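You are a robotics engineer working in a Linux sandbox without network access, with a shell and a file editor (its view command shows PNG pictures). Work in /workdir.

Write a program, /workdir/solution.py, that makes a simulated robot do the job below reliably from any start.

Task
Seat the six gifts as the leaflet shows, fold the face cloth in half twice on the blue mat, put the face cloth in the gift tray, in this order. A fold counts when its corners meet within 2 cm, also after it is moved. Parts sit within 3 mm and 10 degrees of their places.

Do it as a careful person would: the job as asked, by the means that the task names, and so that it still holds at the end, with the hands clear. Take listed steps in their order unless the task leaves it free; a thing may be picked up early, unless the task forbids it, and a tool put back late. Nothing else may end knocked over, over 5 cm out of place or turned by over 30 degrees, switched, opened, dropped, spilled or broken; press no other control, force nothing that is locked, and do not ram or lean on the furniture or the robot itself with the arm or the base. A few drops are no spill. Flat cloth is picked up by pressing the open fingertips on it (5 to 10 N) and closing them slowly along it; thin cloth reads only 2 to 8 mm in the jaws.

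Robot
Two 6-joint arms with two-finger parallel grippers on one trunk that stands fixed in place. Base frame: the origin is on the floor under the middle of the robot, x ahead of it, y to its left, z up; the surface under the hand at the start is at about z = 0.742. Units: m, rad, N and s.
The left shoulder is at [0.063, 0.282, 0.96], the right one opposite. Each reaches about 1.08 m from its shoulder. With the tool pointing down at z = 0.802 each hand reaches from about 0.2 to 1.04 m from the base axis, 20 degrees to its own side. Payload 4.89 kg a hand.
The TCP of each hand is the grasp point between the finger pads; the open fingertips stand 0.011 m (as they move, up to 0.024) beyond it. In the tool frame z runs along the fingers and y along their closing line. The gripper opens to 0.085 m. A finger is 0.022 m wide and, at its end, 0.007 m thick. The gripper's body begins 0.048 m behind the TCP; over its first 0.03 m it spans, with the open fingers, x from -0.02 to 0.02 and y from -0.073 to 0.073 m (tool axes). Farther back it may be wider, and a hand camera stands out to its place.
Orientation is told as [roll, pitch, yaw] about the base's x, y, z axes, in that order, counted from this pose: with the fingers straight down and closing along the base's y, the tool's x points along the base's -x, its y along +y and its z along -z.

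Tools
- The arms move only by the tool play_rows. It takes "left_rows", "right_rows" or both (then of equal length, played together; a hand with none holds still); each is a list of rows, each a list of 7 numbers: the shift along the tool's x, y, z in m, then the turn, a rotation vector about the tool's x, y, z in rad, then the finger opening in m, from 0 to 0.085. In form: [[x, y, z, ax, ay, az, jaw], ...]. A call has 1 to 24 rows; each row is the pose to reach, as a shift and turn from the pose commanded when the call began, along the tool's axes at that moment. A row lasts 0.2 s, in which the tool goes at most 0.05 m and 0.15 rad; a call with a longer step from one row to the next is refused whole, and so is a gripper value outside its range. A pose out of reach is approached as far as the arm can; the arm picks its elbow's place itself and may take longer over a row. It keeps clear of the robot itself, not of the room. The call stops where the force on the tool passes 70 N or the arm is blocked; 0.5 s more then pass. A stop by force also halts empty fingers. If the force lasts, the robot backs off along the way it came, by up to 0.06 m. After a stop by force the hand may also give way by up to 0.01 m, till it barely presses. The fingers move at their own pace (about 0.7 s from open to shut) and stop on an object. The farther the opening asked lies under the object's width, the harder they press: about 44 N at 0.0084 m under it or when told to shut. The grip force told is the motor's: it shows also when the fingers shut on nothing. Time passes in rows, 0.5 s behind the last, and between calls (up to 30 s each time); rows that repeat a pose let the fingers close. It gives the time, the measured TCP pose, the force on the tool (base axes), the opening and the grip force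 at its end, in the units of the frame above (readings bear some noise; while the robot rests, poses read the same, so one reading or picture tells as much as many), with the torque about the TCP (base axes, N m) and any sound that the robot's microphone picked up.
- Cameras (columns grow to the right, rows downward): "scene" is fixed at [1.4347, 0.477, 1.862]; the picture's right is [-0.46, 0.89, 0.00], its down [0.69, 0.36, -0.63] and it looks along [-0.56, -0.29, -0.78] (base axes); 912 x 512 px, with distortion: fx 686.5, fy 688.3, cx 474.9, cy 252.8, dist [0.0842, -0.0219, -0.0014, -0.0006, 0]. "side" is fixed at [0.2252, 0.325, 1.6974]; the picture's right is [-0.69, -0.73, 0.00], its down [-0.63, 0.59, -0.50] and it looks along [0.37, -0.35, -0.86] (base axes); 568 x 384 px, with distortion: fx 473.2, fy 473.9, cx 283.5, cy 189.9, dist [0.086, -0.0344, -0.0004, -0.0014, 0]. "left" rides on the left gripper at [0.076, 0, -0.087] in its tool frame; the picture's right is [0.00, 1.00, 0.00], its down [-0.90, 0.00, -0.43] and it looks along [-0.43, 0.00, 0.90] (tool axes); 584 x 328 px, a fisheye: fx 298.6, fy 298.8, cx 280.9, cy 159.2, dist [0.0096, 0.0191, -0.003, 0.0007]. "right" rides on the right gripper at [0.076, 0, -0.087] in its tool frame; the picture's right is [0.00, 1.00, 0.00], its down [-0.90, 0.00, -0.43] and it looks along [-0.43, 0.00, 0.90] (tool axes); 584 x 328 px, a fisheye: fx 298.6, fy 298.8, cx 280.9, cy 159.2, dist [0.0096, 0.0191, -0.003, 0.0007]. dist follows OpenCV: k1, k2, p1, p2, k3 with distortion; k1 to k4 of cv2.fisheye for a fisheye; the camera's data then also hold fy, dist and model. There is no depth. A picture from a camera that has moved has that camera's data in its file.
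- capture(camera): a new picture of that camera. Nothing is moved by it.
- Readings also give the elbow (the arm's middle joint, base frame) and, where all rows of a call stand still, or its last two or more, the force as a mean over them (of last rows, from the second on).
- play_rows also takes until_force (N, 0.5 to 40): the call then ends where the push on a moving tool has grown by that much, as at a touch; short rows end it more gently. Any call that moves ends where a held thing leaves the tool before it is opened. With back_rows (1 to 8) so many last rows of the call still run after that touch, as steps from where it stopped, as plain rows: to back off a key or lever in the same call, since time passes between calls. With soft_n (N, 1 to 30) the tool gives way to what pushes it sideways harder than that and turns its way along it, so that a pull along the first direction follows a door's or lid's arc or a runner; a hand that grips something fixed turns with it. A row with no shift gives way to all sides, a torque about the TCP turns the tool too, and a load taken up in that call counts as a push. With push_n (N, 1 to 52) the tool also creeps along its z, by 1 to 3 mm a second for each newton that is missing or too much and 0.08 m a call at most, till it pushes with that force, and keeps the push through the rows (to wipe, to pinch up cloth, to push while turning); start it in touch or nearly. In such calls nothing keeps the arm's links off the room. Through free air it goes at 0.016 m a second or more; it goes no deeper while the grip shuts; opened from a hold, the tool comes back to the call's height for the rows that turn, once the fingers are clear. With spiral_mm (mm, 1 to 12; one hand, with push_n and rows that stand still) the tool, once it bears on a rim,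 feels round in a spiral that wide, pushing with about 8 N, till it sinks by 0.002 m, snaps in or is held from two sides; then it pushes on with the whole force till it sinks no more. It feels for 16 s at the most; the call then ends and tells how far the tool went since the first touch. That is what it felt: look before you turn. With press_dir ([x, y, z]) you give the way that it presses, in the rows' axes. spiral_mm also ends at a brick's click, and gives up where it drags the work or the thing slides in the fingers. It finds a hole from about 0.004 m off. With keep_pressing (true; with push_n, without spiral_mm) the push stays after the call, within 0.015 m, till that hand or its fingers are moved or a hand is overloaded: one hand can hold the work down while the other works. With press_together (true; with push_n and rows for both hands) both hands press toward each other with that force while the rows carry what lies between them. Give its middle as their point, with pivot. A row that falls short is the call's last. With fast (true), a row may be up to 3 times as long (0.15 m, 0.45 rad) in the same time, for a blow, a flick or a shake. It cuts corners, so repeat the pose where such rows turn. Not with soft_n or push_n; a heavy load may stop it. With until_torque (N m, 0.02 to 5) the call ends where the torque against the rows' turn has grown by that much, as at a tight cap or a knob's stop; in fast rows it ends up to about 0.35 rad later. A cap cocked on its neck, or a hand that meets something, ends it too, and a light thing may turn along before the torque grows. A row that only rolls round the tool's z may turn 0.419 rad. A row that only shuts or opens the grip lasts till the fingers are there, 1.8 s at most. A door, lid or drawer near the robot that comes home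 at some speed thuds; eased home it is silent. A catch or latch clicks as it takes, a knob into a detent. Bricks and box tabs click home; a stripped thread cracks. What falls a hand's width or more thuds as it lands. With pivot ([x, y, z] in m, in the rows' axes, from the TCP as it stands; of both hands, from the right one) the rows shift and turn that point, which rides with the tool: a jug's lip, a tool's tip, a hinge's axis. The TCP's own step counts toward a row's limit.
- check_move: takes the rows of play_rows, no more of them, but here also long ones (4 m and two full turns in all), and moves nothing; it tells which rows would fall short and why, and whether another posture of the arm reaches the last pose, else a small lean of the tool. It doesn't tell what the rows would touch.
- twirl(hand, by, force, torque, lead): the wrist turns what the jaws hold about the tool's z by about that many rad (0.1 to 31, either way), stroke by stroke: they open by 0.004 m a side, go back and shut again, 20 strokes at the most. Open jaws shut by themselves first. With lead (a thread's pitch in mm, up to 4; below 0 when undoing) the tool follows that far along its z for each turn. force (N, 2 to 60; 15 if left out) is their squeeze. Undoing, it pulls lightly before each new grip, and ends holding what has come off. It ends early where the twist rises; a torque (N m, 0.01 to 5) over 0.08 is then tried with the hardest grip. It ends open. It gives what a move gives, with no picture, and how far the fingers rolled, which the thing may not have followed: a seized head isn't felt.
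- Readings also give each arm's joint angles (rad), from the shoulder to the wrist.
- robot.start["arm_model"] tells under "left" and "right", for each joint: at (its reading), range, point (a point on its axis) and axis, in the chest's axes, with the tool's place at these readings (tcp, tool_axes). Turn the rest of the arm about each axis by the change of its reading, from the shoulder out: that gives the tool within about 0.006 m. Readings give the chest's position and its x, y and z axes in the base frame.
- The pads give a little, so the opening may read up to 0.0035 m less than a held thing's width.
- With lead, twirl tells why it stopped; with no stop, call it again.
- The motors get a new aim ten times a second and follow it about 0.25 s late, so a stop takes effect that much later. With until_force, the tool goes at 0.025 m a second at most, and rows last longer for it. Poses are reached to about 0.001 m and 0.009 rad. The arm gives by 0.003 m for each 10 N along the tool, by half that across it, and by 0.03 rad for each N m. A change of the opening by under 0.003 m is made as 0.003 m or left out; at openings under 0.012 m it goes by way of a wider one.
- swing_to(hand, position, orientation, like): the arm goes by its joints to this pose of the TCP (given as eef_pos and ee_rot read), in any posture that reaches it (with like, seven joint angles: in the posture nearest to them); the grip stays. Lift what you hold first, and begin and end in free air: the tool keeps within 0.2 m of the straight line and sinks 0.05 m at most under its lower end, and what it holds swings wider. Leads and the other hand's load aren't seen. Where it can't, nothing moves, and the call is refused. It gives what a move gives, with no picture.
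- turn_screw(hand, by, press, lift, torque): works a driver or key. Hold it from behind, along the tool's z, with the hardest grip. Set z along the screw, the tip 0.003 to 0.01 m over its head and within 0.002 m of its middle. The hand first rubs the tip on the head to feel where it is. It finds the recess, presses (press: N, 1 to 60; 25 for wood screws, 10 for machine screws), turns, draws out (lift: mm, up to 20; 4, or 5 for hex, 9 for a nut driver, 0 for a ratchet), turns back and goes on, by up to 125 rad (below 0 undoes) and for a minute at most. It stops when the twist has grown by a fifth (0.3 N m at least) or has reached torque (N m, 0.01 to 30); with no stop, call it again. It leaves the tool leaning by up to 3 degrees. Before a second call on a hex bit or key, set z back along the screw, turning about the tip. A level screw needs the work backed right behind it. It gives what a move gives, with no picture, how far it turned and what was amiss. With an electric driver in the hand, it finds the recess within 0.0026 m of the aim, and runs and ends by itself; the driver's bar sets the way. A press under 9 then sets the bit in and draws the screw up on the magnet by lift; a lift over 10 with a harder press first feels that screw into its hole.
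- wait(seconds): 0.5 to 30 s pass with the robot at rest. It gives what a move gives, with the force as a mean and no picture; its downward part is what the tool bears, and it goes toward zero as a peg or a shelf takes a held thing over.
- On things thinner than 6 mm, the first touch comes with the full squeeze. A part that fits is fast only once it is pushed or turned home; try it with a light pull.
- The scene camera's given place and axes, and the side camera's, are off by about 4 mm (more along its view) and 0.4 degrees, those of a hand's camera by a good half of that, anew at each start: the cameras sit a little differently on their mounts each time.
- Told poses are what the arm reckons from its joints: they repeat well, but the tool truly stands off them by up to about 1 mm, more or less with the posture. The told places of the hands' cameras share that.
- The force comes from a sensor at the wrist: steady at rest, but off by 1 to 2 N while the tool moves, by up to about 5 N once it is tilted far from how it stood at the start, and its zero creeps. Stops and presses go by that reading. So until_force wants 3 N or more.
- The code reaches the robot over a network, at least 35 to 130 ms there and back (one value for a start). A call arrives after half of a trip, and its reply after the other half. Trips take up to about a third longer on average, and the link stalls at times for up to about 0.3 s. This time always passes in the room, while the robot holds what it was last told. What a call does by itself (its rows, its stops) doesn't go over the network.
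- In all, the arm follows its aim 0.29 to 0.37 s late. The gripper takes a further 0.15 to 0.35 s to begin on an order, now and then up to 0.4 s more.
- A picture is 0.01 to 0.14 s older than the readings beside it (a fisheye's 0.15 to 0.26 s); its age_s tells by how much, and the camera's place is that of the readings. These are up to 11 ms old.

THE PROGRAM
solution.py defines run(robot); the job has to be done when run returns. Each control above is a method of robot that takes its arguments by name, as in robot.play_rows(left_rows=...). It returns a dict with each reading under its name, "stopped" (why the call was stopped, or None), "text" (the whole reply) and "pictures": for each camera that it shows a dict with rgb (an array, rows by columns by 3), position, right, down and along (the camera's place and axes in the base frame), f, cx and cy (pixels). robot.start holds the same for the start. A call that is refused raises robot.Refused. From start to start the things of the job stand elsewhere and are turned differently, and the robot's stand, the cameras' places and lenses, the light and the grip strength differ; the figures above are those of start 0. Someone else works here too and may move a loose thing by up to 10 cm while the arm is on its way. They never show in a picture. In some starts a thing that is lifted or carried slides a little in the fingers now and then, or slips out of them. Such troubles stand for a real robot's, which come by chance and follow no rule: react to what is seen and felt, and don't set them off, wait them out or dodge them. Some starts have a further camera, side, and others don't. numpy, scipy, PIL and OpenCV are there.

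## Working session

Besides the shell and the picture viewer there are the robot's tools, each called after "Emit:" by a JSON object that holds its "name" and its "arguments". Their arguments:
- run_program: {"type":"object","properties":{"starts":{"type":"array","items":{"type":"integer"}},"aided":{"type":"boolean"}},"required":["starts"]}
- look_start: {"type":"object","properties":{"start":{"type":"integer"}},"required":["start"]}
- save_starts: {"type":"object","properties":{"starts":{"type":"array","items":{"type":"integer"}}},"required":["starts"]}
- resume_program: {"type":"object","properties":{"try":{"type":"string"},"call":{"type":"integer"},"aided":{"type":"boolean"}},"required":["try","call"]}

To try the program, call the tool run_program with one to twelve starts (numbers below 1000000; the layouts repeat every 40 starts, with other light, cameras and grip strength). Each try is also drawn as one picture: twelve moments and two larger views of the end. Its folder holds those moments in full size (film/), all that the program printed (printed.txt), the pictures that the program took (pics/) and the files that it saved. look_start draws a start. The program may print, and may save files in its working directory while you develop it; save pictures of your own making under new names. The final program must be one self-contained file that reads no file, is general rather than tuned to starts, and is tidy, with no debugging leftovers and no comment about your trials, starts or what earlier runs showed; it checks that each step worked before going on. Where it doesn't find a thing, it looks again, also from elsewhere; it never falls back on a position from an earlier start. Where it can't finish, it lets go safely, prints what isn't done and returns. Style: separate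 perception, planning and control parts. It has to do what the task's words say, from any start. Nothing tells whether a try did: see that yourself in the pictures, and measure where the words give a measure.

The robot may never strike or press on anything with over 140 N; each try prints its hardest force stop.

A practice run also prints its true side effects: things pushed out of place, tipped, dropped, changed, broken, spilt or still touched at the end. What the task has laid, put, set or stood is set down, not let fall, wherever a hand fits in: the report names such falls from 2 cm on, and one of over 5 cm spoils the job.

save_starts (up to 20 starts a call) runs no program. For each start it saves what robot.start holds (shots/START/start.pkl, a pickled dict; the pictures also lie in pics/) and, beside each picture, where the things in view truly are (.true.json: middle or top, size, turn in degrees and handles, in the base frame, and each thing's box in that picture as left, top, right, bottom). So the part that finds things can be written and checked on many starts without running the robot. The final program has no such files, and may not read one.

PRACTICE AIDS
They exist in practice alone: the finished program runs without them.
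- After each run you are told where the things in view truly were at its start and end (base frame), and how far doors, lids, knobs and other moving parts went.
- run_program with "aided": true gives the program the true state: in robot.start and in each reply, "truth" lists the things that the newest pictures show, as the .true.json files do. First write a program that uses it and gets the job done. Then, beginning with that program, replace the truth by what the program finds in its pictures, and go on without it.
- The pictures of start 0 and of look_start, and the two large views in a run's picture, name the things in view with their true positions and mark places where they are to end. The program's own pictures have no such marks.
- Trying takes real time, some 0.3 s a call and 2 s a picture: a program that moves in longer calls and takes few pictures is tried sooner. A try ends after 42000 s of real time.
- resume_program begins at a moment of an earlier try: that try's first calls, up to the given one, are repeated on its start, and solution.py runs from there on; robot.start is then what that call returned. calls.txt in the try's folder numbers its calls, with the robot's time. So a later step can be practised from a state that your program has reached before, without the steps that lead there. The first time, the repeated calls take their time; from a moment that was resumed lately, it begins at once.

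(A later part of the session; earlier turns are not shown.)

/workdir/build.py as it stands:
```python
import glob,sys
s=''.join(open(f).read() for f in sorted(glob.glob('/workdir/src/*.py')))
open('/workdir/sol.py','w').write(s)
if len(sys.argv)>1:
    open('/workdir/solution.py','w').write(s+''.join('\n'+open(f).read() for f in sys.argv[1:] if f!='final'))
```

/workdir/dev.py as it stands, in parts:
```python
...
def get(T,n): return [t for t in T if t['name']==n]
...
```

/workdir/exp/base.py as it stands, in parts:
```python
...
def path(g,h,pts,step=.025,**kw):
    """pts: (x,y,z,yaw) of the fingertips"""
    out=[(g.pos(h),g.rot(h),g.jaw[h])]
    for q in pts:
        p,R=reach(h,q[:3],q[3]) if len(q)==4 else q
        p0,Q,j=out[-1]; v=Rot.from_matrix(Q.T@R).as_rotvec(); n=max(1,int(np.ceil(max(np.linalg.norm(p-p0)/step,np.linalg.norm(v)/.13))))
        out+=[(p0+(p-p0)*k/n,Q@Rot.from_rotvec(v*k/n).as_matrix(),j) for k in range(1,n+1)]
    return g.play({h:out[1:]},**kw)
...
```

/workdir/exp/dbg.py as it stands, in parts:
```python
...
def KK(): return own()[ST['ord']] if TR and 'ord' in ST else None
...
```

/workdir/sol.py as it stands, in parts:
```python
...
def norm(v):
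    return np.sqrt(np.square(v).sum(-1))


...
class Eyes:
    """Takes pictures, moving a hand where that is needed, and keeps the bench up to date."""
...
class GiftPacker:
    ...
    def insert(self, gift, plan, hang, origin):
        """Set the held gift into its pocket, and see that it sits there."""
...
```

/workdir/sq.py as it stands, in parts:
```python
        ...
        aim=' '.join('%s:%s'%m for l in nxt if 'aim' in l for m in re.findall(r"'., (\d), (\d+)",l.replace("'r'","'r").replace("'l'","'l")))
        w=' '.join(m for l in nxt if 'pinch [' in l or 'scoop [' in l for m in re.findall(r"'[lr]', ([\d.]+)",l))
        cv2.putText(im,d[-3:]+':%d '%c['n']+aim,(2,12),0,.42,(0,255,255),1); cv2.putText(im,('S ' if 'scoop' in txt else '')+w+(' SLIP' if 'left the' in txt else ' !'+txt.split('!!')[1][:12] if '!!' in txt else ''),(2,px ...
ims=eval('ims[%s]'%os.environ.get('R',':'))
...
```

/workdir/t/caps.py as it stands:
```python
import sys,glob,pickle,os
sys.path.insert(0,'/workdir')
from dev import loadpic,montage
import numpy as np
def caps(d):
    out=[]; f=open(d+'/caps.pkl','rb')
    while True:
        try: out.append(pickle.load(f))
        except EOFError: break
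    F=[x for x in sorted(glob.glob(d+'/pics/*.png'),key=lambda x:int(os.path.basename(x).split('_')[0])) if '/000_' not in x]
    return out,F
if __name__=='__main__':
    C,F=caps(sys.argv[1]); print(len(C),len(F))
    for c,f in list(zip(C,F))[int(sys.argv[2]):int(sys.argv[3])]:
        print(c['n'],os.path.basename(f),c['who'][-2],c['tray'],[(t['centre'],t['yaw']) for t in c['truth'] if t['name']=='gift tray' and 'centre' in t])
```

View /workdir/v/m0.png

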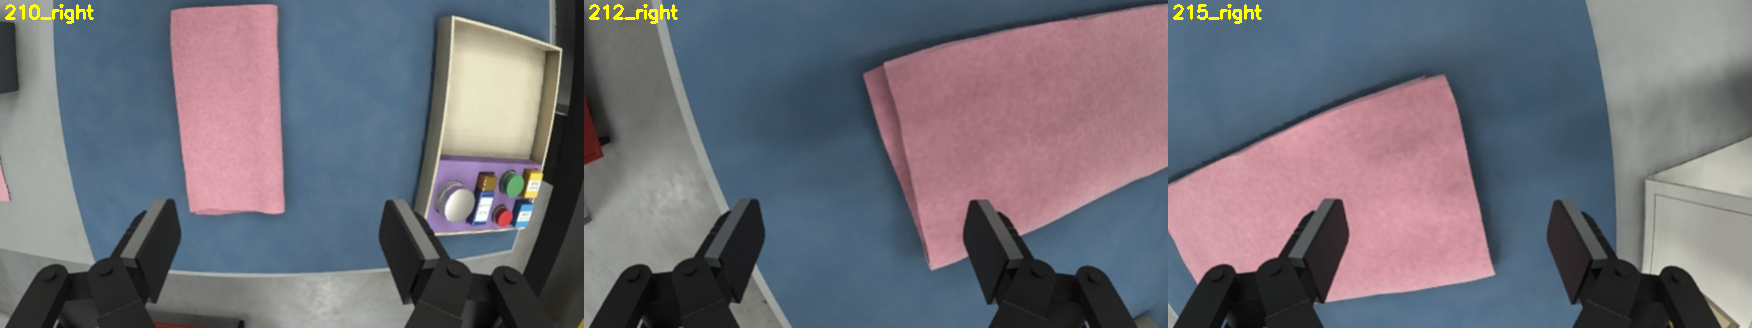

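```bash
cd /workdir && cat >> exp/c1.py <<'EOF'
_ha=Eyes.hems_at
def ha(s,q,k,l):
    r=_ha(s,q,k,l); t=KK()[2-k if l==2 else 3,:2]
    return r._replace(top=t) if (l==2 or (l>3 and k==0)) and norm(r.top-t)>.006 else r
Eyes.hems_at=ha
EOF
python build.py exp/dbg.py exp/c1.py
```

```text
(no output)
```

Emit:
{"name": "run_program", "arguments": {"starts": [160,164,166,170,172,179], "aided": true}}

```text
start 160: the program ran to its end; ended at 1912 s after 764 calls; force stops 0; side effects: none; picture: runs/038_start160/film.png
truly, at the start (base frame, m): gift tray middle [0.443, 0.038, 0.759], turned 172.0 degrees; face cream jar middle [0.683, -0.199, 0.76], turned -101.0 degrees; serum bottle middle [0.699, -0.042, 0.754], turned 9.0 degrees; eye cream pot middle [0.701, 0.15, 0.756], turned -114.0 degrees; lip balm pot middle [0.564, -0.177, 0.756], turned 61.0 degrees; guest soap middle [0.459, -0.174, 0.754], turned -32.0 degrees; guest soap middle [0.695, 0.071, 0.754], turned -1.0 degrees; face cloth middle [0.935, -0.052, 0.767], its own corners [[1.011, -0.029, 0.745], [0.892, -0.06, 0.748], [0.819, -0.072, 0.745], [0.959, -0.112, 0.75]], 23% lying open; blue mat top [0.664, -0.048, 0.742], turned 172.0 degrees; gift tray top [0.435, -0.014, 0.746], turned 172.0 degrees; gift leaflet middle [0.596, -0.383, 0.873], turned 177.0 degrees; boxed perfume middle [0.739, -0.653, 0.925], turned 89.0 degrees
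truly, at the end (base frame, m): gift tray middle [0.443, 0.028, 0.759], turned 169.0 degrees; face cream jar middle [0.529, 0.1, 0.784], turned -113.0 degrees; serum bottle middle [0.475, 0.112, 0.778], turned 168.0 degrees; eye cream pot middle [0.425, 0.096, 0.78], turned -127.0 degrees; lip balm pot middle [0.434, 0.146, 0.78], turned 80.0 degrees; guest soap middle [0.38, 0.105, 0.778], turned -11.0 degrees; guest soap middle [0.389, 0.154, 0.778], turned -11.0 degrees; face cloth middle [0.442, -0.025, 0.763], its own corners [[0.379, -0.08, 0.749], [0.391, -0.086, 0.773], [0.395, -0.079, 0.779], [0.382, -0.07, 0.784]], 26% lying open; blue mat top [0.664, -0.048, 0.742], turned 172.0 degrees; gift tray top [0.433, -0.024, 0.746], turned 169.0 degrees; gift leaflet middle [0.596, -0.383, 0.873], turned 177.0 degrees
truly, parts that move: mailer right inner wall turns from 90 (shut) to 0 (open) degrees: 0 at the start, 0 to 0 on the way, 0 at the end; mailer right wall top turns from 90 (shut) to 0 (open) degrees: 0 at the start, 0 to 0 on the way, 0 at the end; mailer right outer wall turns from 90 (shut) to 0 (open) degrees: -0 at the start, -0 to -0 on the way, -0 at the end; mailer right front ear turns from 90 (shut) to 0 (open) degrees: -0 at the start, -0 to -0 on the way, -0 at the end; mailer right back ear turns from 90 (shut) to 0 (open) degrees: 0 at the start, 0 to 0 on the way, 0 at the end

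start 164: the program ran to its end; ended at 1655 s after 679 calls; force stops 0; side effects: none; picture: runs/038_start164/film.png
truly, at the start (base frame, m): gift tray middle [0.476, 0.057, 0.759], turned 174.0 degrees; face cream jar middle [0.706, 0.147, 0.76], turned 21.0 degrees; serum bottle middle [0.618, -0.074, 0.754], turned -33.0 degrees; eye cream pot middle [0.651, -0.215, 0.756], turned 37.0 degrees; lip balm pot middle [0.75, -0.098, 0.756], turned -149.0 degrees; guest soap middle [0.706, 0.011, 0.754], turned 146.0 degrees; guest soap middle [0.787, 0.07, 0.754], turned -45.0 degrees; face cloth middle [0.932, -0.08, 0.767], its own corners [[0.998, -0.037, 0.745], [0.89, -0.1, 0.747], [0.835, -0.127, 0.745], [0.978, -0.135, 0.745]], 23% lying open; blue mat top [0.71, -0.028, 0.742], turned 173.0 degrees; gift tray top [0.47, 0.004, 0.746], turned 174.0 degrees; gift leaflet middle [0.633, -0.36, 0.873], turned 175.0 degrees
truly, at the end (base frame, m): gift tray middle [0.477, 0.056, 0.759], turned 172.0 degrees; face cream jar middle [0.558, 0.134, 0.784], turned 15.0 degrees; serum bottle middle [0.504, 0.142, 0.778], turned 172.0 degrees; eye cream pot middle [0.454, 0.123, 0.78], turned 28.0 degrees; lip balm pot middle [0.462, 0.174, 0.78], turned -160.0 degrees; guest soap middle [0.409, 0.13, 0.778], turned 171.0 degrees; guest soap middle [0.417, 0.179, 0.778], turned -8.0 degrees; face cloth middle [0.48, 0.004, 0.764], its own corners [[0.454, 0.063, 0.757], [0.44, 0.074, 0.757], [0.442, 0.08, 0.764], [0.439, 0.069, 0.777]], 25% lying open; blue mat top [0.71, -0.028, 0.742], turned 173.0 degrees; gift tray top [0.469, 0.004, 0.746], turned 172.0 degrees; gift leaflet middle [0.633, -0.36, 0.873], turned 175.0 degrees
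truly, parts that move: mailer right inner wall turns from 90 (shut) to 0 (open) degrees: 0 at the start, 0 to 0 on the way, 0 at the end; mailer right wall top turns from 90 (shut) to 0 (open) degrees: 0 at the start, 0 to 0 on the way, 0 at the end; mailer right outer wall turns from 90 (shut) to 0 (open) degrees: -0 at the start, -0 to -0 on the way, -0 at the end; mailer right front ear turns from 90 (shut) to 0 (open) degrees: -0 at the start, -0 to -0 on the way, -0 at the end

start 166: the program ran to its end; ended at 1858 s after 735 calls; force stops 2, the hardest at 70 N; side effects: wj jar on the floor; picture: runs/038_start166/film.png
truly, at the start (base frame, m): gift tray middle [0.409, 0.045, 0.759], turned 179.0 degrees; face cream jar middle [0.517, -0.207, 0.76], turned -168.0 degrees; serum bottle middle [0.708, 0.077, 0.754], turned 67.0 degrees; eye cream pot middle [0.706, -0.158, 0.756], turned -94.0 degrees; lip balm pot middle [0.673, -0.03, 0.756], turned 79.0 degrees; guest soap middle [0.558, -0.079, 0.754], turned 83.0 degrees; guest soap middle [0.581, 0.122, 0.754], turned 143.0 degrees; face cloth middle [0.896, -0.019, 0.77], its own corners [[0.972, -0.011, 0.745], [0.851, -0.031, 0.746], [0.773, -0.022, 0.745], [0.938, -0.064, 0.771]], 23% lying open; blue mat top [0.648, -0.041, 0.742], turned 175.0 degrees; gift tray top [0.408, -0.007, 0.746], turned 179.0 degrees; gift leaflet middle [0.535, -0.368, 0.873], turned 174.0 degrees
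truly, at the end (base frame, m): gift tray middle [0.38, 0.062, 0.759], turned -82.0 degrees; face cream jar middle [0.028, -0.27, 0.024], turned -44.0 degrees; serum bottle middle [0.292, 0.065, 0.778], turned -82.0 degrees; eye cream pot middle [0.323, 0.022, 0.78], turned 23.0 degrees; lip balm pot middle [0.353, -0.159, 0.756], turned 35.0 degrees; guest soap middle [0.328, -0.021, 0.778], turned 98.0 degrees; guest soap middle [0.279, -0.028, 0.778], turned -82.0 degrees; face cloth middle [0.617, -0.04, 0.749], its own corners [[0.574, 0.1, 0.745], [0.551, -0.154, 0.745], [0.557, -0.169, 0.752], [0.572, 0.085, 0.759]], 52% lying open; blue mat top [0.648, -0.041, 0.742], turned 175.0 degrees; gift tray top [0.433, 0.069, 0.746], turned -82.0 degrees; gift leaflet middle [0.567, -0.429, 0.873], turned -164.0 degrees
truly, parts that move: mailer right inner wall turns from 90 (shut) to 0 (open) degrees: 0 at the start, 0 to 0 on the way, 0 at the end; mailer right wall top turns from 90 (shut) to 0 (open) degrees: 0 at the start, 0 to 0 on the way, 0 at the end; mailer right outer wall turns from 90 (shut) to 0 (open) degrees: -0 at the start, -0 to -0 on the way, -0 at the end; mailer right front ear turns from 90 (shut) to 0 (open) degrees: -0 at the start, -0 to -0 on the way, -0 at the end; mailer right back ear turns from 90 (shut) to 0 (open) degrees: 0 at the start, 0 to 0 on the way, 0 at the end

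start 170: the program ran to its end; ended at 1361 s after 575 calls; force stops 0; side effects: none; picture: runs/038_start170/film.png
truly, at the start (base frame, m): gift tray middle [0.46, -0.222, 0.759], turned 170.0 degrees; face cream jar middle [0.688, -0.451, 0.76], turned 178.0 degrees; serum bottle middle [0.646, -0.182, 0.754], turned 110.0 degrees; eye cream pot middle [0.636, -0.101, 0.756], turned 70.0 degrees; lip balm pot middle [0.679, -0.301, 0.756], turned 89.0 degrees; guest soap middle [0.578, -0.446, 0.754], turned -135.0 degrees; guest soap middle [0.572, -0.019, 0.754], turned -33.0 degrees; face cloth middle [0.9, -0.324, 0.766], its own corners [[0.96, -0.297, 0.745], [0.855, -0.348, 0.746], [0.799, -0.379, 0.745], [0.945, -0.369, 0.78]], 24% lying open; blue mat top [0.662, -0.254, 0.742], turned 169.0 degrees; gift tray top [0.451, -0.274, 0.746], turned 170.0 degrees; gift leaflet middle [0.508, -0.583, 0.873], turned 170.0 degrees
truly, at the end (base frame, m): gift tray middle [0.459, -0.222, 0.759], turned 170.0 degrees; face cream jar middle [0.543, -0.147, 0.784], turned -161.0 degrees; serum bottle middle [0.489, -0.138, 0.778], turned 170.0 degrees; eye cream pot middle [0.439, -0.155, 0.78], turned 61.0 degrees; lip balm pot middle [0.447, -0.104, 0.78], turned 80.0 degrees; guest soap middle [0.387, -0.147, 0.784], turned 170.0 degrees; guest soap middle [0.402, -0.098, 0.778], turned -9.0 degrees; face cloth middle [0.457, -0.277, 0.765], its own corners [[0.506, -0.326, 0.749], [0.511, -0.342, 0.765], [0.509, -0.341, 0.771], [0.507, -0.33, 0.782]], 25% lying open; blue mat top [0.662, -0.254, 0.742], turned 169.0 degrees; gift tray top [0.45, -0.274, 0.746], turned 170.0 degrees; gift leaflet middle [0.508, -0.583,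 0.873], turned 170.0 degrees
truly, parts that move: mailer right inner wall turns from 90 (shut) to 0 (open) degrees: 0 at the start, 0 to 0 on the way, 0 at the end; mailer right wall top turns from 90 (shut) to 0 (open) degrees: 0 at the start, 0 to 0 on the way, 0 at the end; mailer right back ear turns from 90 (shut) to 0 (open) degrees: 0 at the start, 0 to 0 on the way, 0 at the end; mailer right lid wing turns from 90 (shut) to 0 (open) degrees: 0 at the start, 0 to 0 on the way, 0 at the end; mailer right outer wall turns from 90 (shut) to 0 (open) degrees: -0 at the start, -0 to -0 on the way, -0 at the end

start 172: the program ran to its end; ended at 1280 s after 548 calls; force stops 0; side effects: none; picture: runs/038_start172/film.png
truly, at the start (base frame, m): gift tray middle [0.441, 0.103, 0.759], turned -176.0 degrees; face cream jar middle [0.655, 0.274, 0.76], turned -22.0 degrees; serum bottle middle [0.76, -0.015, 0.754], turned -12.0 degrees; eye cream pot middle [0.484, 0.313, 0.756], turned 114.0 degrees; lip balm pot middle [0.618, 0.107, 0.756], turned 166.0 degrees; guest soap middle [0.687, -0.028, 0.754], turned 65.0 degrees; guest soap middle [0.616, 0.177, 0.754], turned -180.0 degrees; face cloth middle [0.893, 0.249, 0.771], its own corners [[0.947, 0.3, 0.745], [0.865, 0.208, 0.747], [0.814, 0.17, 0.745], [0.953, 0.222, 0.759]], 23% lying open; blue mat top [0.669, 0.142, 0.742], turned -169.0 degrees; gift tray top [0.445, 0.05, 0.746], turned -176.0 degrees; gift leaflet middle [0.672, -0.212, 0.873], turned -172.0 degrees
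truly, at the end (base frame, m): gift tray middle [0.437, 0.107, 0.759], turned -176.0 degrees; face cream jar middle [0.5, 0.199, 0.784], turned -18.0 degrees; serum bottle middle [0.447, 0.196, 0.778], turned -176.0 degrees; eye cream pot middle [0.402, 0.168, 0.78], turned 122.0 degrees; lip balm pot middle [0.399, 0.219, 0.78], turned 176.0 degrees; guest soap middle [0.357, 0.166, 0.778], turned 3.0 degrees; guest soap middle [0.354, 0.215, 0.778], turned -176.0 degrees; face cloth middle [0.426, 0.05, 0.76], its own corners [[0.498, -0.001, 0.75], [0.494, -0.005, 0.757], [0.486, -0.003, 0.768], [0.5, 0.024, 0.749]], 27% lying open; blue mat top [0.669, 0.142, 0.742], turned -169.0 degrees; gift tray top [0.441, 0.054, 0.746], turned -176.0 degrees; gift leaflet middle [0.672, -0.212, 0.873], turned -172.0 degrees
truly, parts that move: mailer right inner wall turns from 90 (shut) to 0 (open) degrees: 0 at the start, 0 to 0 on the way, 0 at the end; mailer right wall top turns from 90 (shut) to 0 (open) degrees: 0 at the start, 0 to 0 on the way, 0 at the end; mailer right outer wall turns from 90 (shut) to 0 (open) degrees: -0 at the start, -0 to -0 on the way, -0 at the end; mailer right lid wing turns from 90 (shut) to 0 (open) degrees: 0 at the start, 0 to 0 on the way, 0 at the end; mailer right back ear turns from 90 (shut) to 0 (open) degrees: 0 at the start, 0 to 0 on the way, 0 at the end

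start 179: the program ran to its end; ended at 1608 s after 672 calls; force stops 0; side effects: none; picture: runs/038_start179/film.png
truly, at the start (base frame, m): gift tray middle [0.46, 0.018, 0.759], turned 176.0 degrees; face cream jar middle [0.702, 0.078, 0.76], turned -64.0 degrees; serum bottle middle [0.802, 0.089, 0.754], turned -128.0 degrees; eye cream pot middle [0.674, -0.107, 0.756], turned 49.0 degrees; lip balm pot middle [0.603, -0.159, 0.756], turned -15.0 degrees; guest soap middle [0.537, 0.209, 0.754], turned 169.0 degrees; guest soap middle [0.686, 0.164, 0.754], turned 109.0 degrees; face cloth middle [0.958, 0.008, 0.769], its own corners [[1.023, 0.056, 0.745], [0.925, -0.021, 0.746], [0.871, -0.062, 0.745], [1.018, -0.023, 0.768]], 23% lying open; blue mat top [0.707, -0.007, 0.742], turned 173.0 degrees; gift tray top [0.456, -0.034, 0.746], turned 176.0 degrees; gift leaflet middle [0.646, -0.333, 0.873], turned 175.0 degrees; boxed perfume middle [0.789, -0.611, 0.925], turned 90.0 degrees; boxed perfume middle [0.862, -0.619, 0.925], turned 87.0 degrees; boxed perfume middle [0.779, -0.683, 0.925], turned 87.0 degrees
truly, at the end (base frame, m): gift tray middle [0.458, 0.018, 0.759], turned 173.0 degrees; face cream jar middle [0.538, 0.096, 0.784], turned -71.0 degrees; serum bottle middle [0.484, 0.103, 0.778], turned 173.0 degrees; eye cream pot middle [0.434, 0.085, 0.78], turned 42.0 degrees; lip balm pot middle [0.441, 0.134, 0.78], turned -16.0 degrees; guest soap middle [0.39, 0.09, 0.778], turned 172.0 degrees; guest soap middle [0.395, 0.139, 0.778], turned 173.0 degrees; face cloth middle [0.447, -0.024, 0.764], its own corners [[0.478, -0.07, 0.748], [0.483, -0.098, 0.785], [0.497, -0.086, 0.771], [0.499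, -0.088, 0.766]], 25% lying open; blue mat top [0.707, -0.007, 0.742], turned 173.0 degrees; gift tray top [0.451, -0.035, 0.746], turned 173.0 degrees; gift leaflet middle [0.646, -0.333, 0.873], turned 175.0 degrees
truly, parts that move: mailer right inner wall turns from 90 (shut) to 0 (open) degrees: 0 at the start, 0 to 0 on the way, 0 at the end; mailer right wall top turns from 90 (shut) to 0 (open) degrees: 0 at the start, 0 to 0 on the way, 0 at the end; mailer right front ear turns from 90 (shut) to 0 (open) degrees: -0 at the start, -0 to -0 on the way, -0 at the end; mailer right outer wall turns from 90 (shut) to 0 (open) degrees: -0 at the start, -0 to -0 on the way, -0 at the end
```

```bash
cd /workdir; grep -h "" runs/038_start166/log.txt | grep -v "touch\|  seated\|cand\|aim\|F1 corner\|  F2 u\|scoop\|uneven" | cut -c1-200 | head -70; for d in runs/038*; do echo $d; grep "!!\|CHECK\|FAILED" $d/log.txt | cut -c1-170 | head -12; done
```

```text
[9 t42] mount left [ 0.7 -0.1 -0.2  1.5 -2.3 -0.6] tray [0.4098 0.0455 3.1216] [[0.409, 0.045, 0.759]]
[12 t51] face cream jar left [ 4.712  0.    -3.142  0.02 ]  err [0.7 0.1] 0deg foot 0.742 tilt 0
[27 t77] serum bottle left [4.712 0.    0.    0.02 ]  err [0.9 0.1] 1deg foot 0.742 tilt 0
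[41 t102] eye cream pot left [1.571 0.    3.142 0.02 ]  err [-0.5 -0.8] 0deg foot 0.742 tilt 0
[56 t130] lip balm pot left [1.571 0.    3.142 0.02 ]  err [0.4 0. ] 0deg foot 0.742 tilt 0
[71 t157] honey soap left [0.    0.    3.142 0.02 ]  err [ 0.2 -1.1] 1deg foot 0.742 tilt 0
[81 t180] STOP stopped in row 3 (left hand): it sank and bears again, or is held from two sides; the commanded pose is now the measured one
[87 t188] sea salt soap left [4.712 0.    0.    0.02 ]  err [0.1 0.2] 1deg foot 0.742 tilt 0
[89 t192] seat !! a finger met something
[97 t201] sea salt soap left [4.712 0.    0.    0.02 ]  err [0.5 0. ] -0deg foot 0.742 tilt 0
[114 t236] CHECK 6 []
[121 t257] mount right [-0.2  1.1  1.2 -1.3  0.5 -0.4] tray [0.4096 0.0452 3.1173] [[0.41, 0.046, 0.759]]
[128 t276]    pinch [('r', 6.7, 26, 'tilt 0.00')]
[141 t315]    pinch [('l', 4.4, 31, 'tilt 0.45'), ('r', 12.4, 26, 'tilt 0.00')]
[143 t320]    taut 78 [1.8, 1.9] [ 4 11] [0, 1]
[158 t361]    pinch [('l', 4.4, 31, 'tilt 0.30'), ('r', 8.8, 26, 'tilt 0.15')]
[161 t372]    taut 225 [3.1, 3.3] [4 4] [1, 1]
[175 t409]    pinch [('r', 6.1, 19, 'tilt 0.00')]
[178 t417]    grope [('l', 8.0, 24, 'tilt 0.00')]
[180 t424]    taut 177 [2.5, 1.7] [7 4] [1, 1]
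[193 t453]    pinch [('r', 6.1, 18, 'tilt 0.00')]
[207 t490]    pinch [('r', 10.7, 29, 'tilt 0.00')]
[210 t498]    grope [('l', 11.1, 32, 'tilt 0.15')]
[212 t505]    taut 147 [2.0, 2.1] [ 3 10] [1, 1]
[226 t540]    pinch [('l', 4.0, 31, 'tilt 0.00')]
[240 t579]    pinch [('l', 8.8, 31, 'tilt 0.00')]
[256 t620]    pinch [('r', 6.7, 13, 'tilt 0.15')]
[259 t627]    grope [('l', 19.5, 26, 'tilt 0.00')]
[260 t629] STOP stopped in row 5 (left hand): the held thing left the tool; the commanded pose is now the measured one
[260 t629] play !! stopped in row 5 (left hand): the held thing left the tool; the comman
[262 t634]    taut 214 [2.2, 0.6] [7 5] [0, 1]
[276 t668]    pinch [('l', 8.0, 11, 'tilt 0.00')]
[290 t708]    pinch [('l', 8.4, 30, 'tilt 0.45'), ('r', 8.4, 22, 'tilt 0.15')]
[292 t716]    taut 123 [3.2, 2.8] [8 8] [1, 1]
[306 t750]    pinch [('l', 7.6, 29, 'tilt 0.00')]
[309 t758]    grope [('r', 9.2, 31, 'tilt 0.00')]
[311 t766]    taut 227 [2.5, 2.1] [7 6] [1, 0]
[325 t801]    pinch [('l', 8.0, 10, 'tilt 0.30')]
[328 t814]    grope [('r', 6.1, 17, 'tilt 0.00')]
[330 t820]    taut 172 [2.4, 2.5] [5 4] [0, 1]
[344 t856] STOP stopped in row 4 (right hand): the force on the tool passed its limit at 70 N (the readings are from after the stop); the commanded pose is now the measured one
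[344 t856] play !! stopped in row 4 (right hand): the force on the tool passed its limit 
[360 t897] grope !! the fingers did not get the face cloth [(0.0084, 30.8), (0.0, 12.6)]
[376 t937]    grope [('l', 8.8, 10, 'tilt 0.15'), ('r', 2.3, 31, 'tilt 0.00')]
[378 t944]    taut 229 [0.9, 0.5] [8 2] [1, 0]
[393 t979]    pinch [('r', 6.7, 16, 'tilt 0.00')]
[396 t987]    grope [('l', 4.8, 23, 'tilt 0.15')]
[398 t995]    taut 230 [0.4, 0.6] [4 5] [0, 1]
[414 t1034]    grope [('r', 6.7, 31, 'tilt 0.00'), ('l', 8.4, 24, 'tilt 0.45')]
[416 t1041]    taut 230 [0.8, 0.3] [5 6] [1, 1]
[430 t1077]    pinch [('l', 6.7, 21, 'tilt 0.15'), ('r', 7.1, 19, 'tilt 0.00')]
[432 t1085]    taut 231 [0.7, 0.9] [5 7] [1, 1]
[446 t1118]    pinch [('l', 7.6, 20, 'tilt 0.30')]
[449 t1126]    grope [('r', 3.6, 24, 'tilt 0.00')]
[451 t1134]    taut 230 [0.2, 0.4] [5 3] [1, 1]
[456 t1145] spread !! it could not be spread out
[456 t1145] CYCLE FAILED it could not be spread out
[469 t1172]    pinch [('r', 6.3, 19, 'tilt 0.30')]
[472 t1181]    grope [('l', 2.7, 31, 'tilt 0.00')]
[474 t1190]    taut 230 [0.5, 1.1] [3 5] [1, 1]
[488 t1223]    pinch [('r', 4.4, 31, 'tilt 0.00')]
[491 t1232]    grope [('l', 3.6, 30, 'tilt 0.45')]
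[493 t1239]    taut 212 [2.5, 2.4] [3 4] [1, 1]
[507 t1277]    pinch [('r', 4.4, 31, 'tilt 0.00')]
[510 t1285]    grope [('l', 5.7, 19, 'tilt 0.00')]
[512 t1292]    taut 175 [3.1, 2.2] [5 4] [0, 1]
[527 t1331]    pinch [('l', 4.4, 31, 'tilt 0.00')]
[530 t1340]    grope [('r', 4.4, 31, 'tilt 0.30')]
[532 t1347]    taut 230 [0.4, 1.4] [4 4] [1, 1]
[546 t1383]    pinch [('r', 4.4, 31, 'tilt 0.00')]
runs/038_start160
[55 t144] seat !! the eye cream pot is not in the fingers [(0.0285, 0.1), (0.0853, 0.0)]
[124 t271] CHECK 6 []
[236 t572] fold_once !! the corners of the first fold do not meet
[236 t572] CYCLE FAILED the corners of the first fold do not meet
[502 t1248] play !! stopped in row 3 (right hand): the held thing left the tool; the comma
[583 t1468] pinch !! the fingers did not get the face cloth [(0.0, 34.9), (0.0045, 43.8)]
runs/038_start164
[106 t234] CHECK 6 []
[177 t435] pinch !! the fingers did not get the face cloth [(0.0, 21.6), (0.0073, 9.7)]
runs/038_start166
[89 t192] seat !! a finger met something
[114 t236] CHECK 6 []
[260 t629] play !! stopped in row 5 (left hand): the held thing left the tool; the comman
[344 t856] play !! stopped in row 4 (right hand): the force on the tool passed its limit 
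[360 t897] grope !! the fingers did not get the face cloth [(0.0084, 30.8), (0.0, 12.6)]
[456 t1145] spread !! it could not be spread out
[456 t1145] CYCLE FAILED it could not be spread out
[604 t1539] play !! stopped in row 14 (left hand): the force on the tool passed its limit 
[732 t1854] fold_once !! the corners of the first fold do not meet
[732 t1854] CYCLE FAILED the corners of the first fold do not meet
runs/038_start170
[31 t82] seat !! the serum bottle is not in the fingers [(0.0851, 0.1), (0.0229, 0.1)]
[115 t252] CHECK 5 ['err [ 6.8 -0.7] 0deg foot 0.766 tilt 30']
[351 t843] play !! stopped in row 3 (right hand): the held thing left the tool; the comma
[395 t953] pinch !! the fingers did not get the face cloth [(0.0088, 7.6), (0.0016, 22.7)]
[409 t988] pinch !! the fingers did not get the face cloth [(0.0, 19.0), (0.0049, 22.4)]
runs/038_start172
[104 t245] CHECK 6 []
runs/038_start179
[30 t82] seat !! the serum bottle is not in the fingers [(0.0853, 0.1), (0.0229, 0.2)]
[129 t294] CHECK 6 []
```

View /workdir/runs/038_start166/film.png

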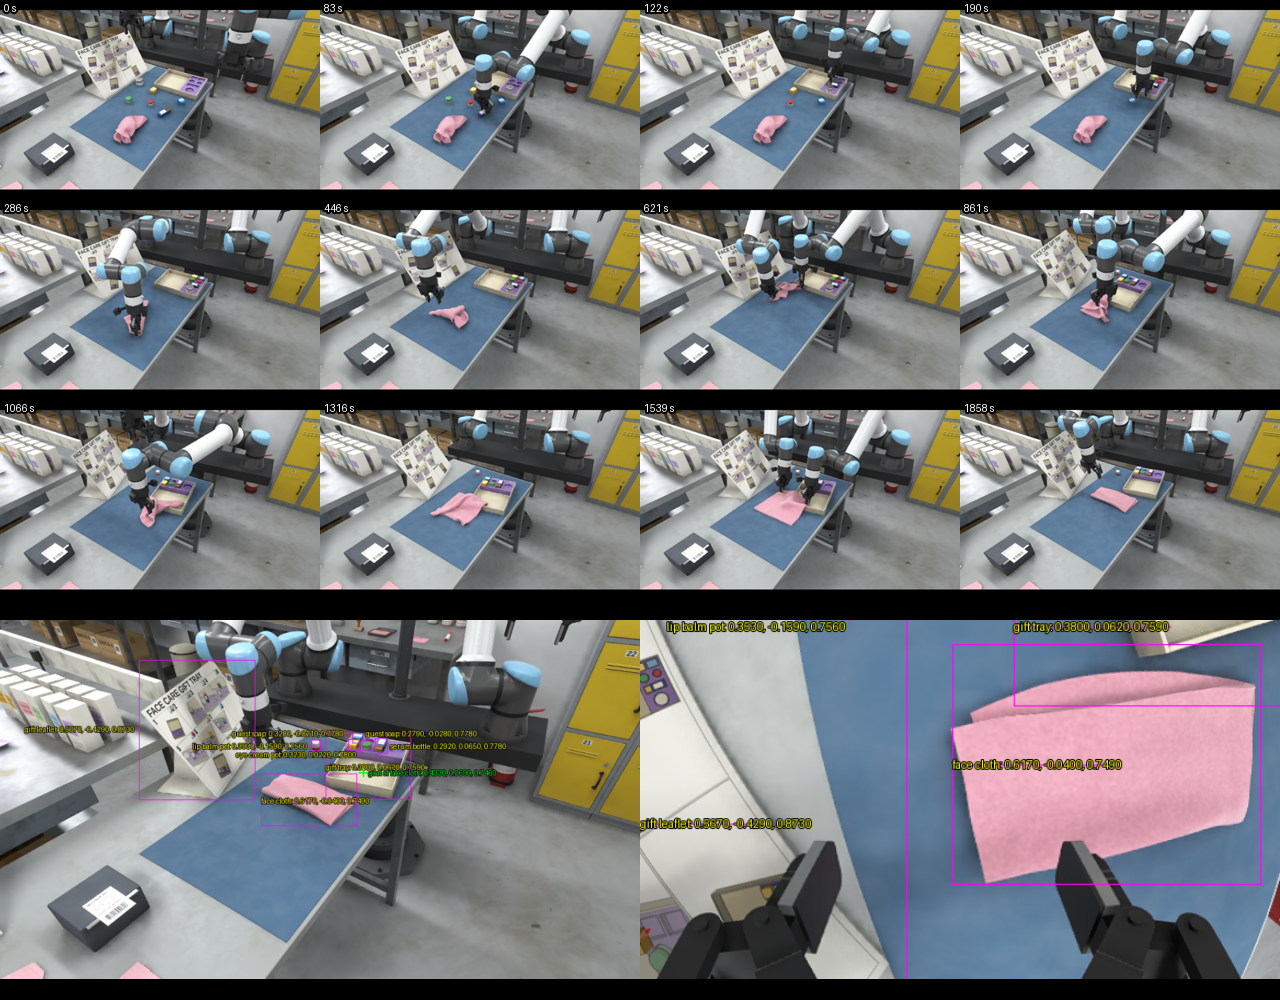

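```bash
cd /workdir && cat > t/moved.py <<'EOF'
import sys; sys.path.insert(0,'/workdir/t')
from caps import *
for d in sorted(glob.glob('/workdir/runs/%s*'%sys.argv[1])):
    C,F=caps(d); last={}; o=[]
    for c in C:
        for t in c['truth'] or []:
            if t['name'] in ('gift tray','gift leaflet') and 'centre' in t:
                p=np.array([*np.array(t['centre'][:2])*1000,t['yaw']]); l=last.get(t['name'])
                if l is not None:
                    e=p-l[0]; e[2]=(e[2]+180)%360-180
                    if abs(e).max()>2.1: o.append('%s %d-%d %s'%(t['name'][5:9],l[1],c['n'],e.round().astype(int).tolist()))
                last[t['name']]=p,c['n']
    print(d[-3:],' | '.join(o))
EOF
python t/moved.py 038; N=11 python sq.py 038_start166 038_start170
```

```text
160 tray 43-50 [1, 3, -3] | tray 472-484 [-2, -12, 0]
164 
166 tray 237-248 [-9, 1, -4] | tray 253-270 [134, -47, 92] | leaf 253-273 [32, -61, 22] | tray 273-284 [-3, 0, 0] | tray 409-424 [11, 47, 8] | tray 466-482 [-3, 5, 2] | tray 616-629 [-133, 10, 0] | tray 632-645 [-28, -1, 1]
170 
172 tray 49-56 [-5, 3, 0]
179 tray 87-94 [-3, -1, -3]
63
```

View /workdir/v/m0.png

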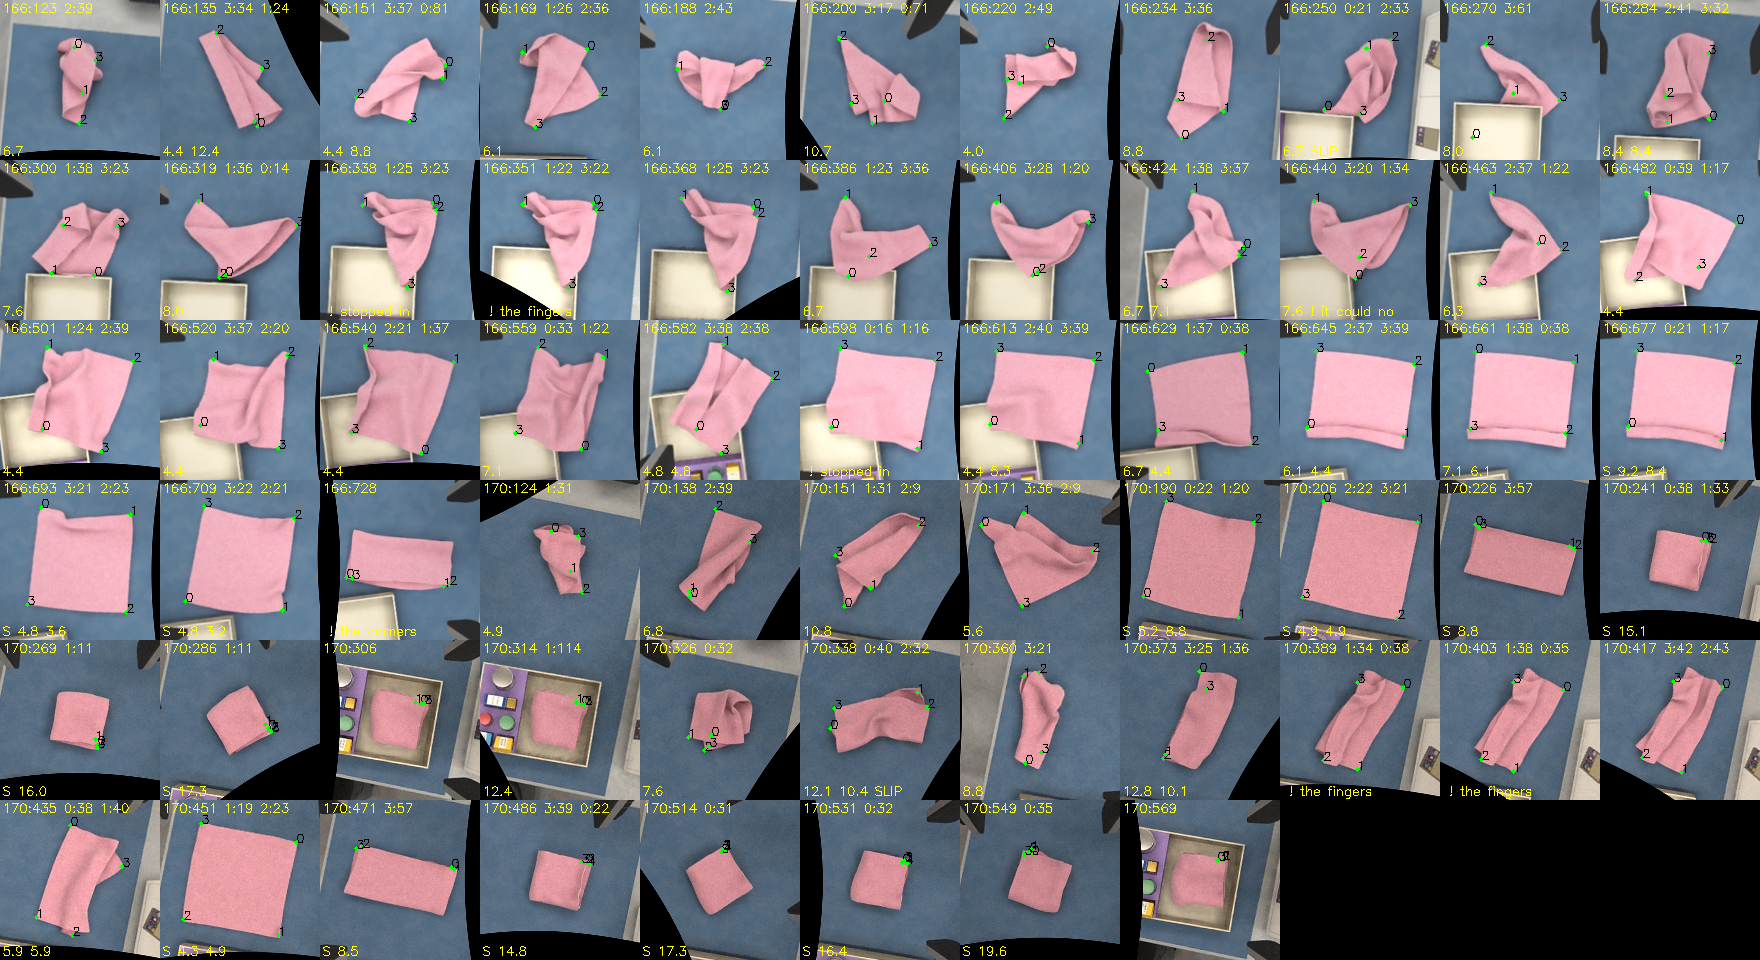

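```bash
cd /workdir && sed -i "s/if re.search(r'\\\\] (F1|F2|END)',nxt\[0\] if nxt else ''): continue/if re.search(r'\\\\] +(F1|F2|END)',nxt[0] if nxt else ''): continue/; s/if 'pinch \[' in l or 'scoop \[' in l/if 'pinch [' in l or 'scoop [' in l or 'grope [' in l/; s/('S ' if 'scoop' in txt else '')+w+/('S ' if 'scoop' in txt else 'G ' if 'grope' in txt else '')+w+''.join(' t'+x for x in re.findall(r'taut (\\\\d+)',txt))+/" sq.py && N=12 python sq.py 038_start160 038_start164 038_start172 038_start179
```

```text
79
```

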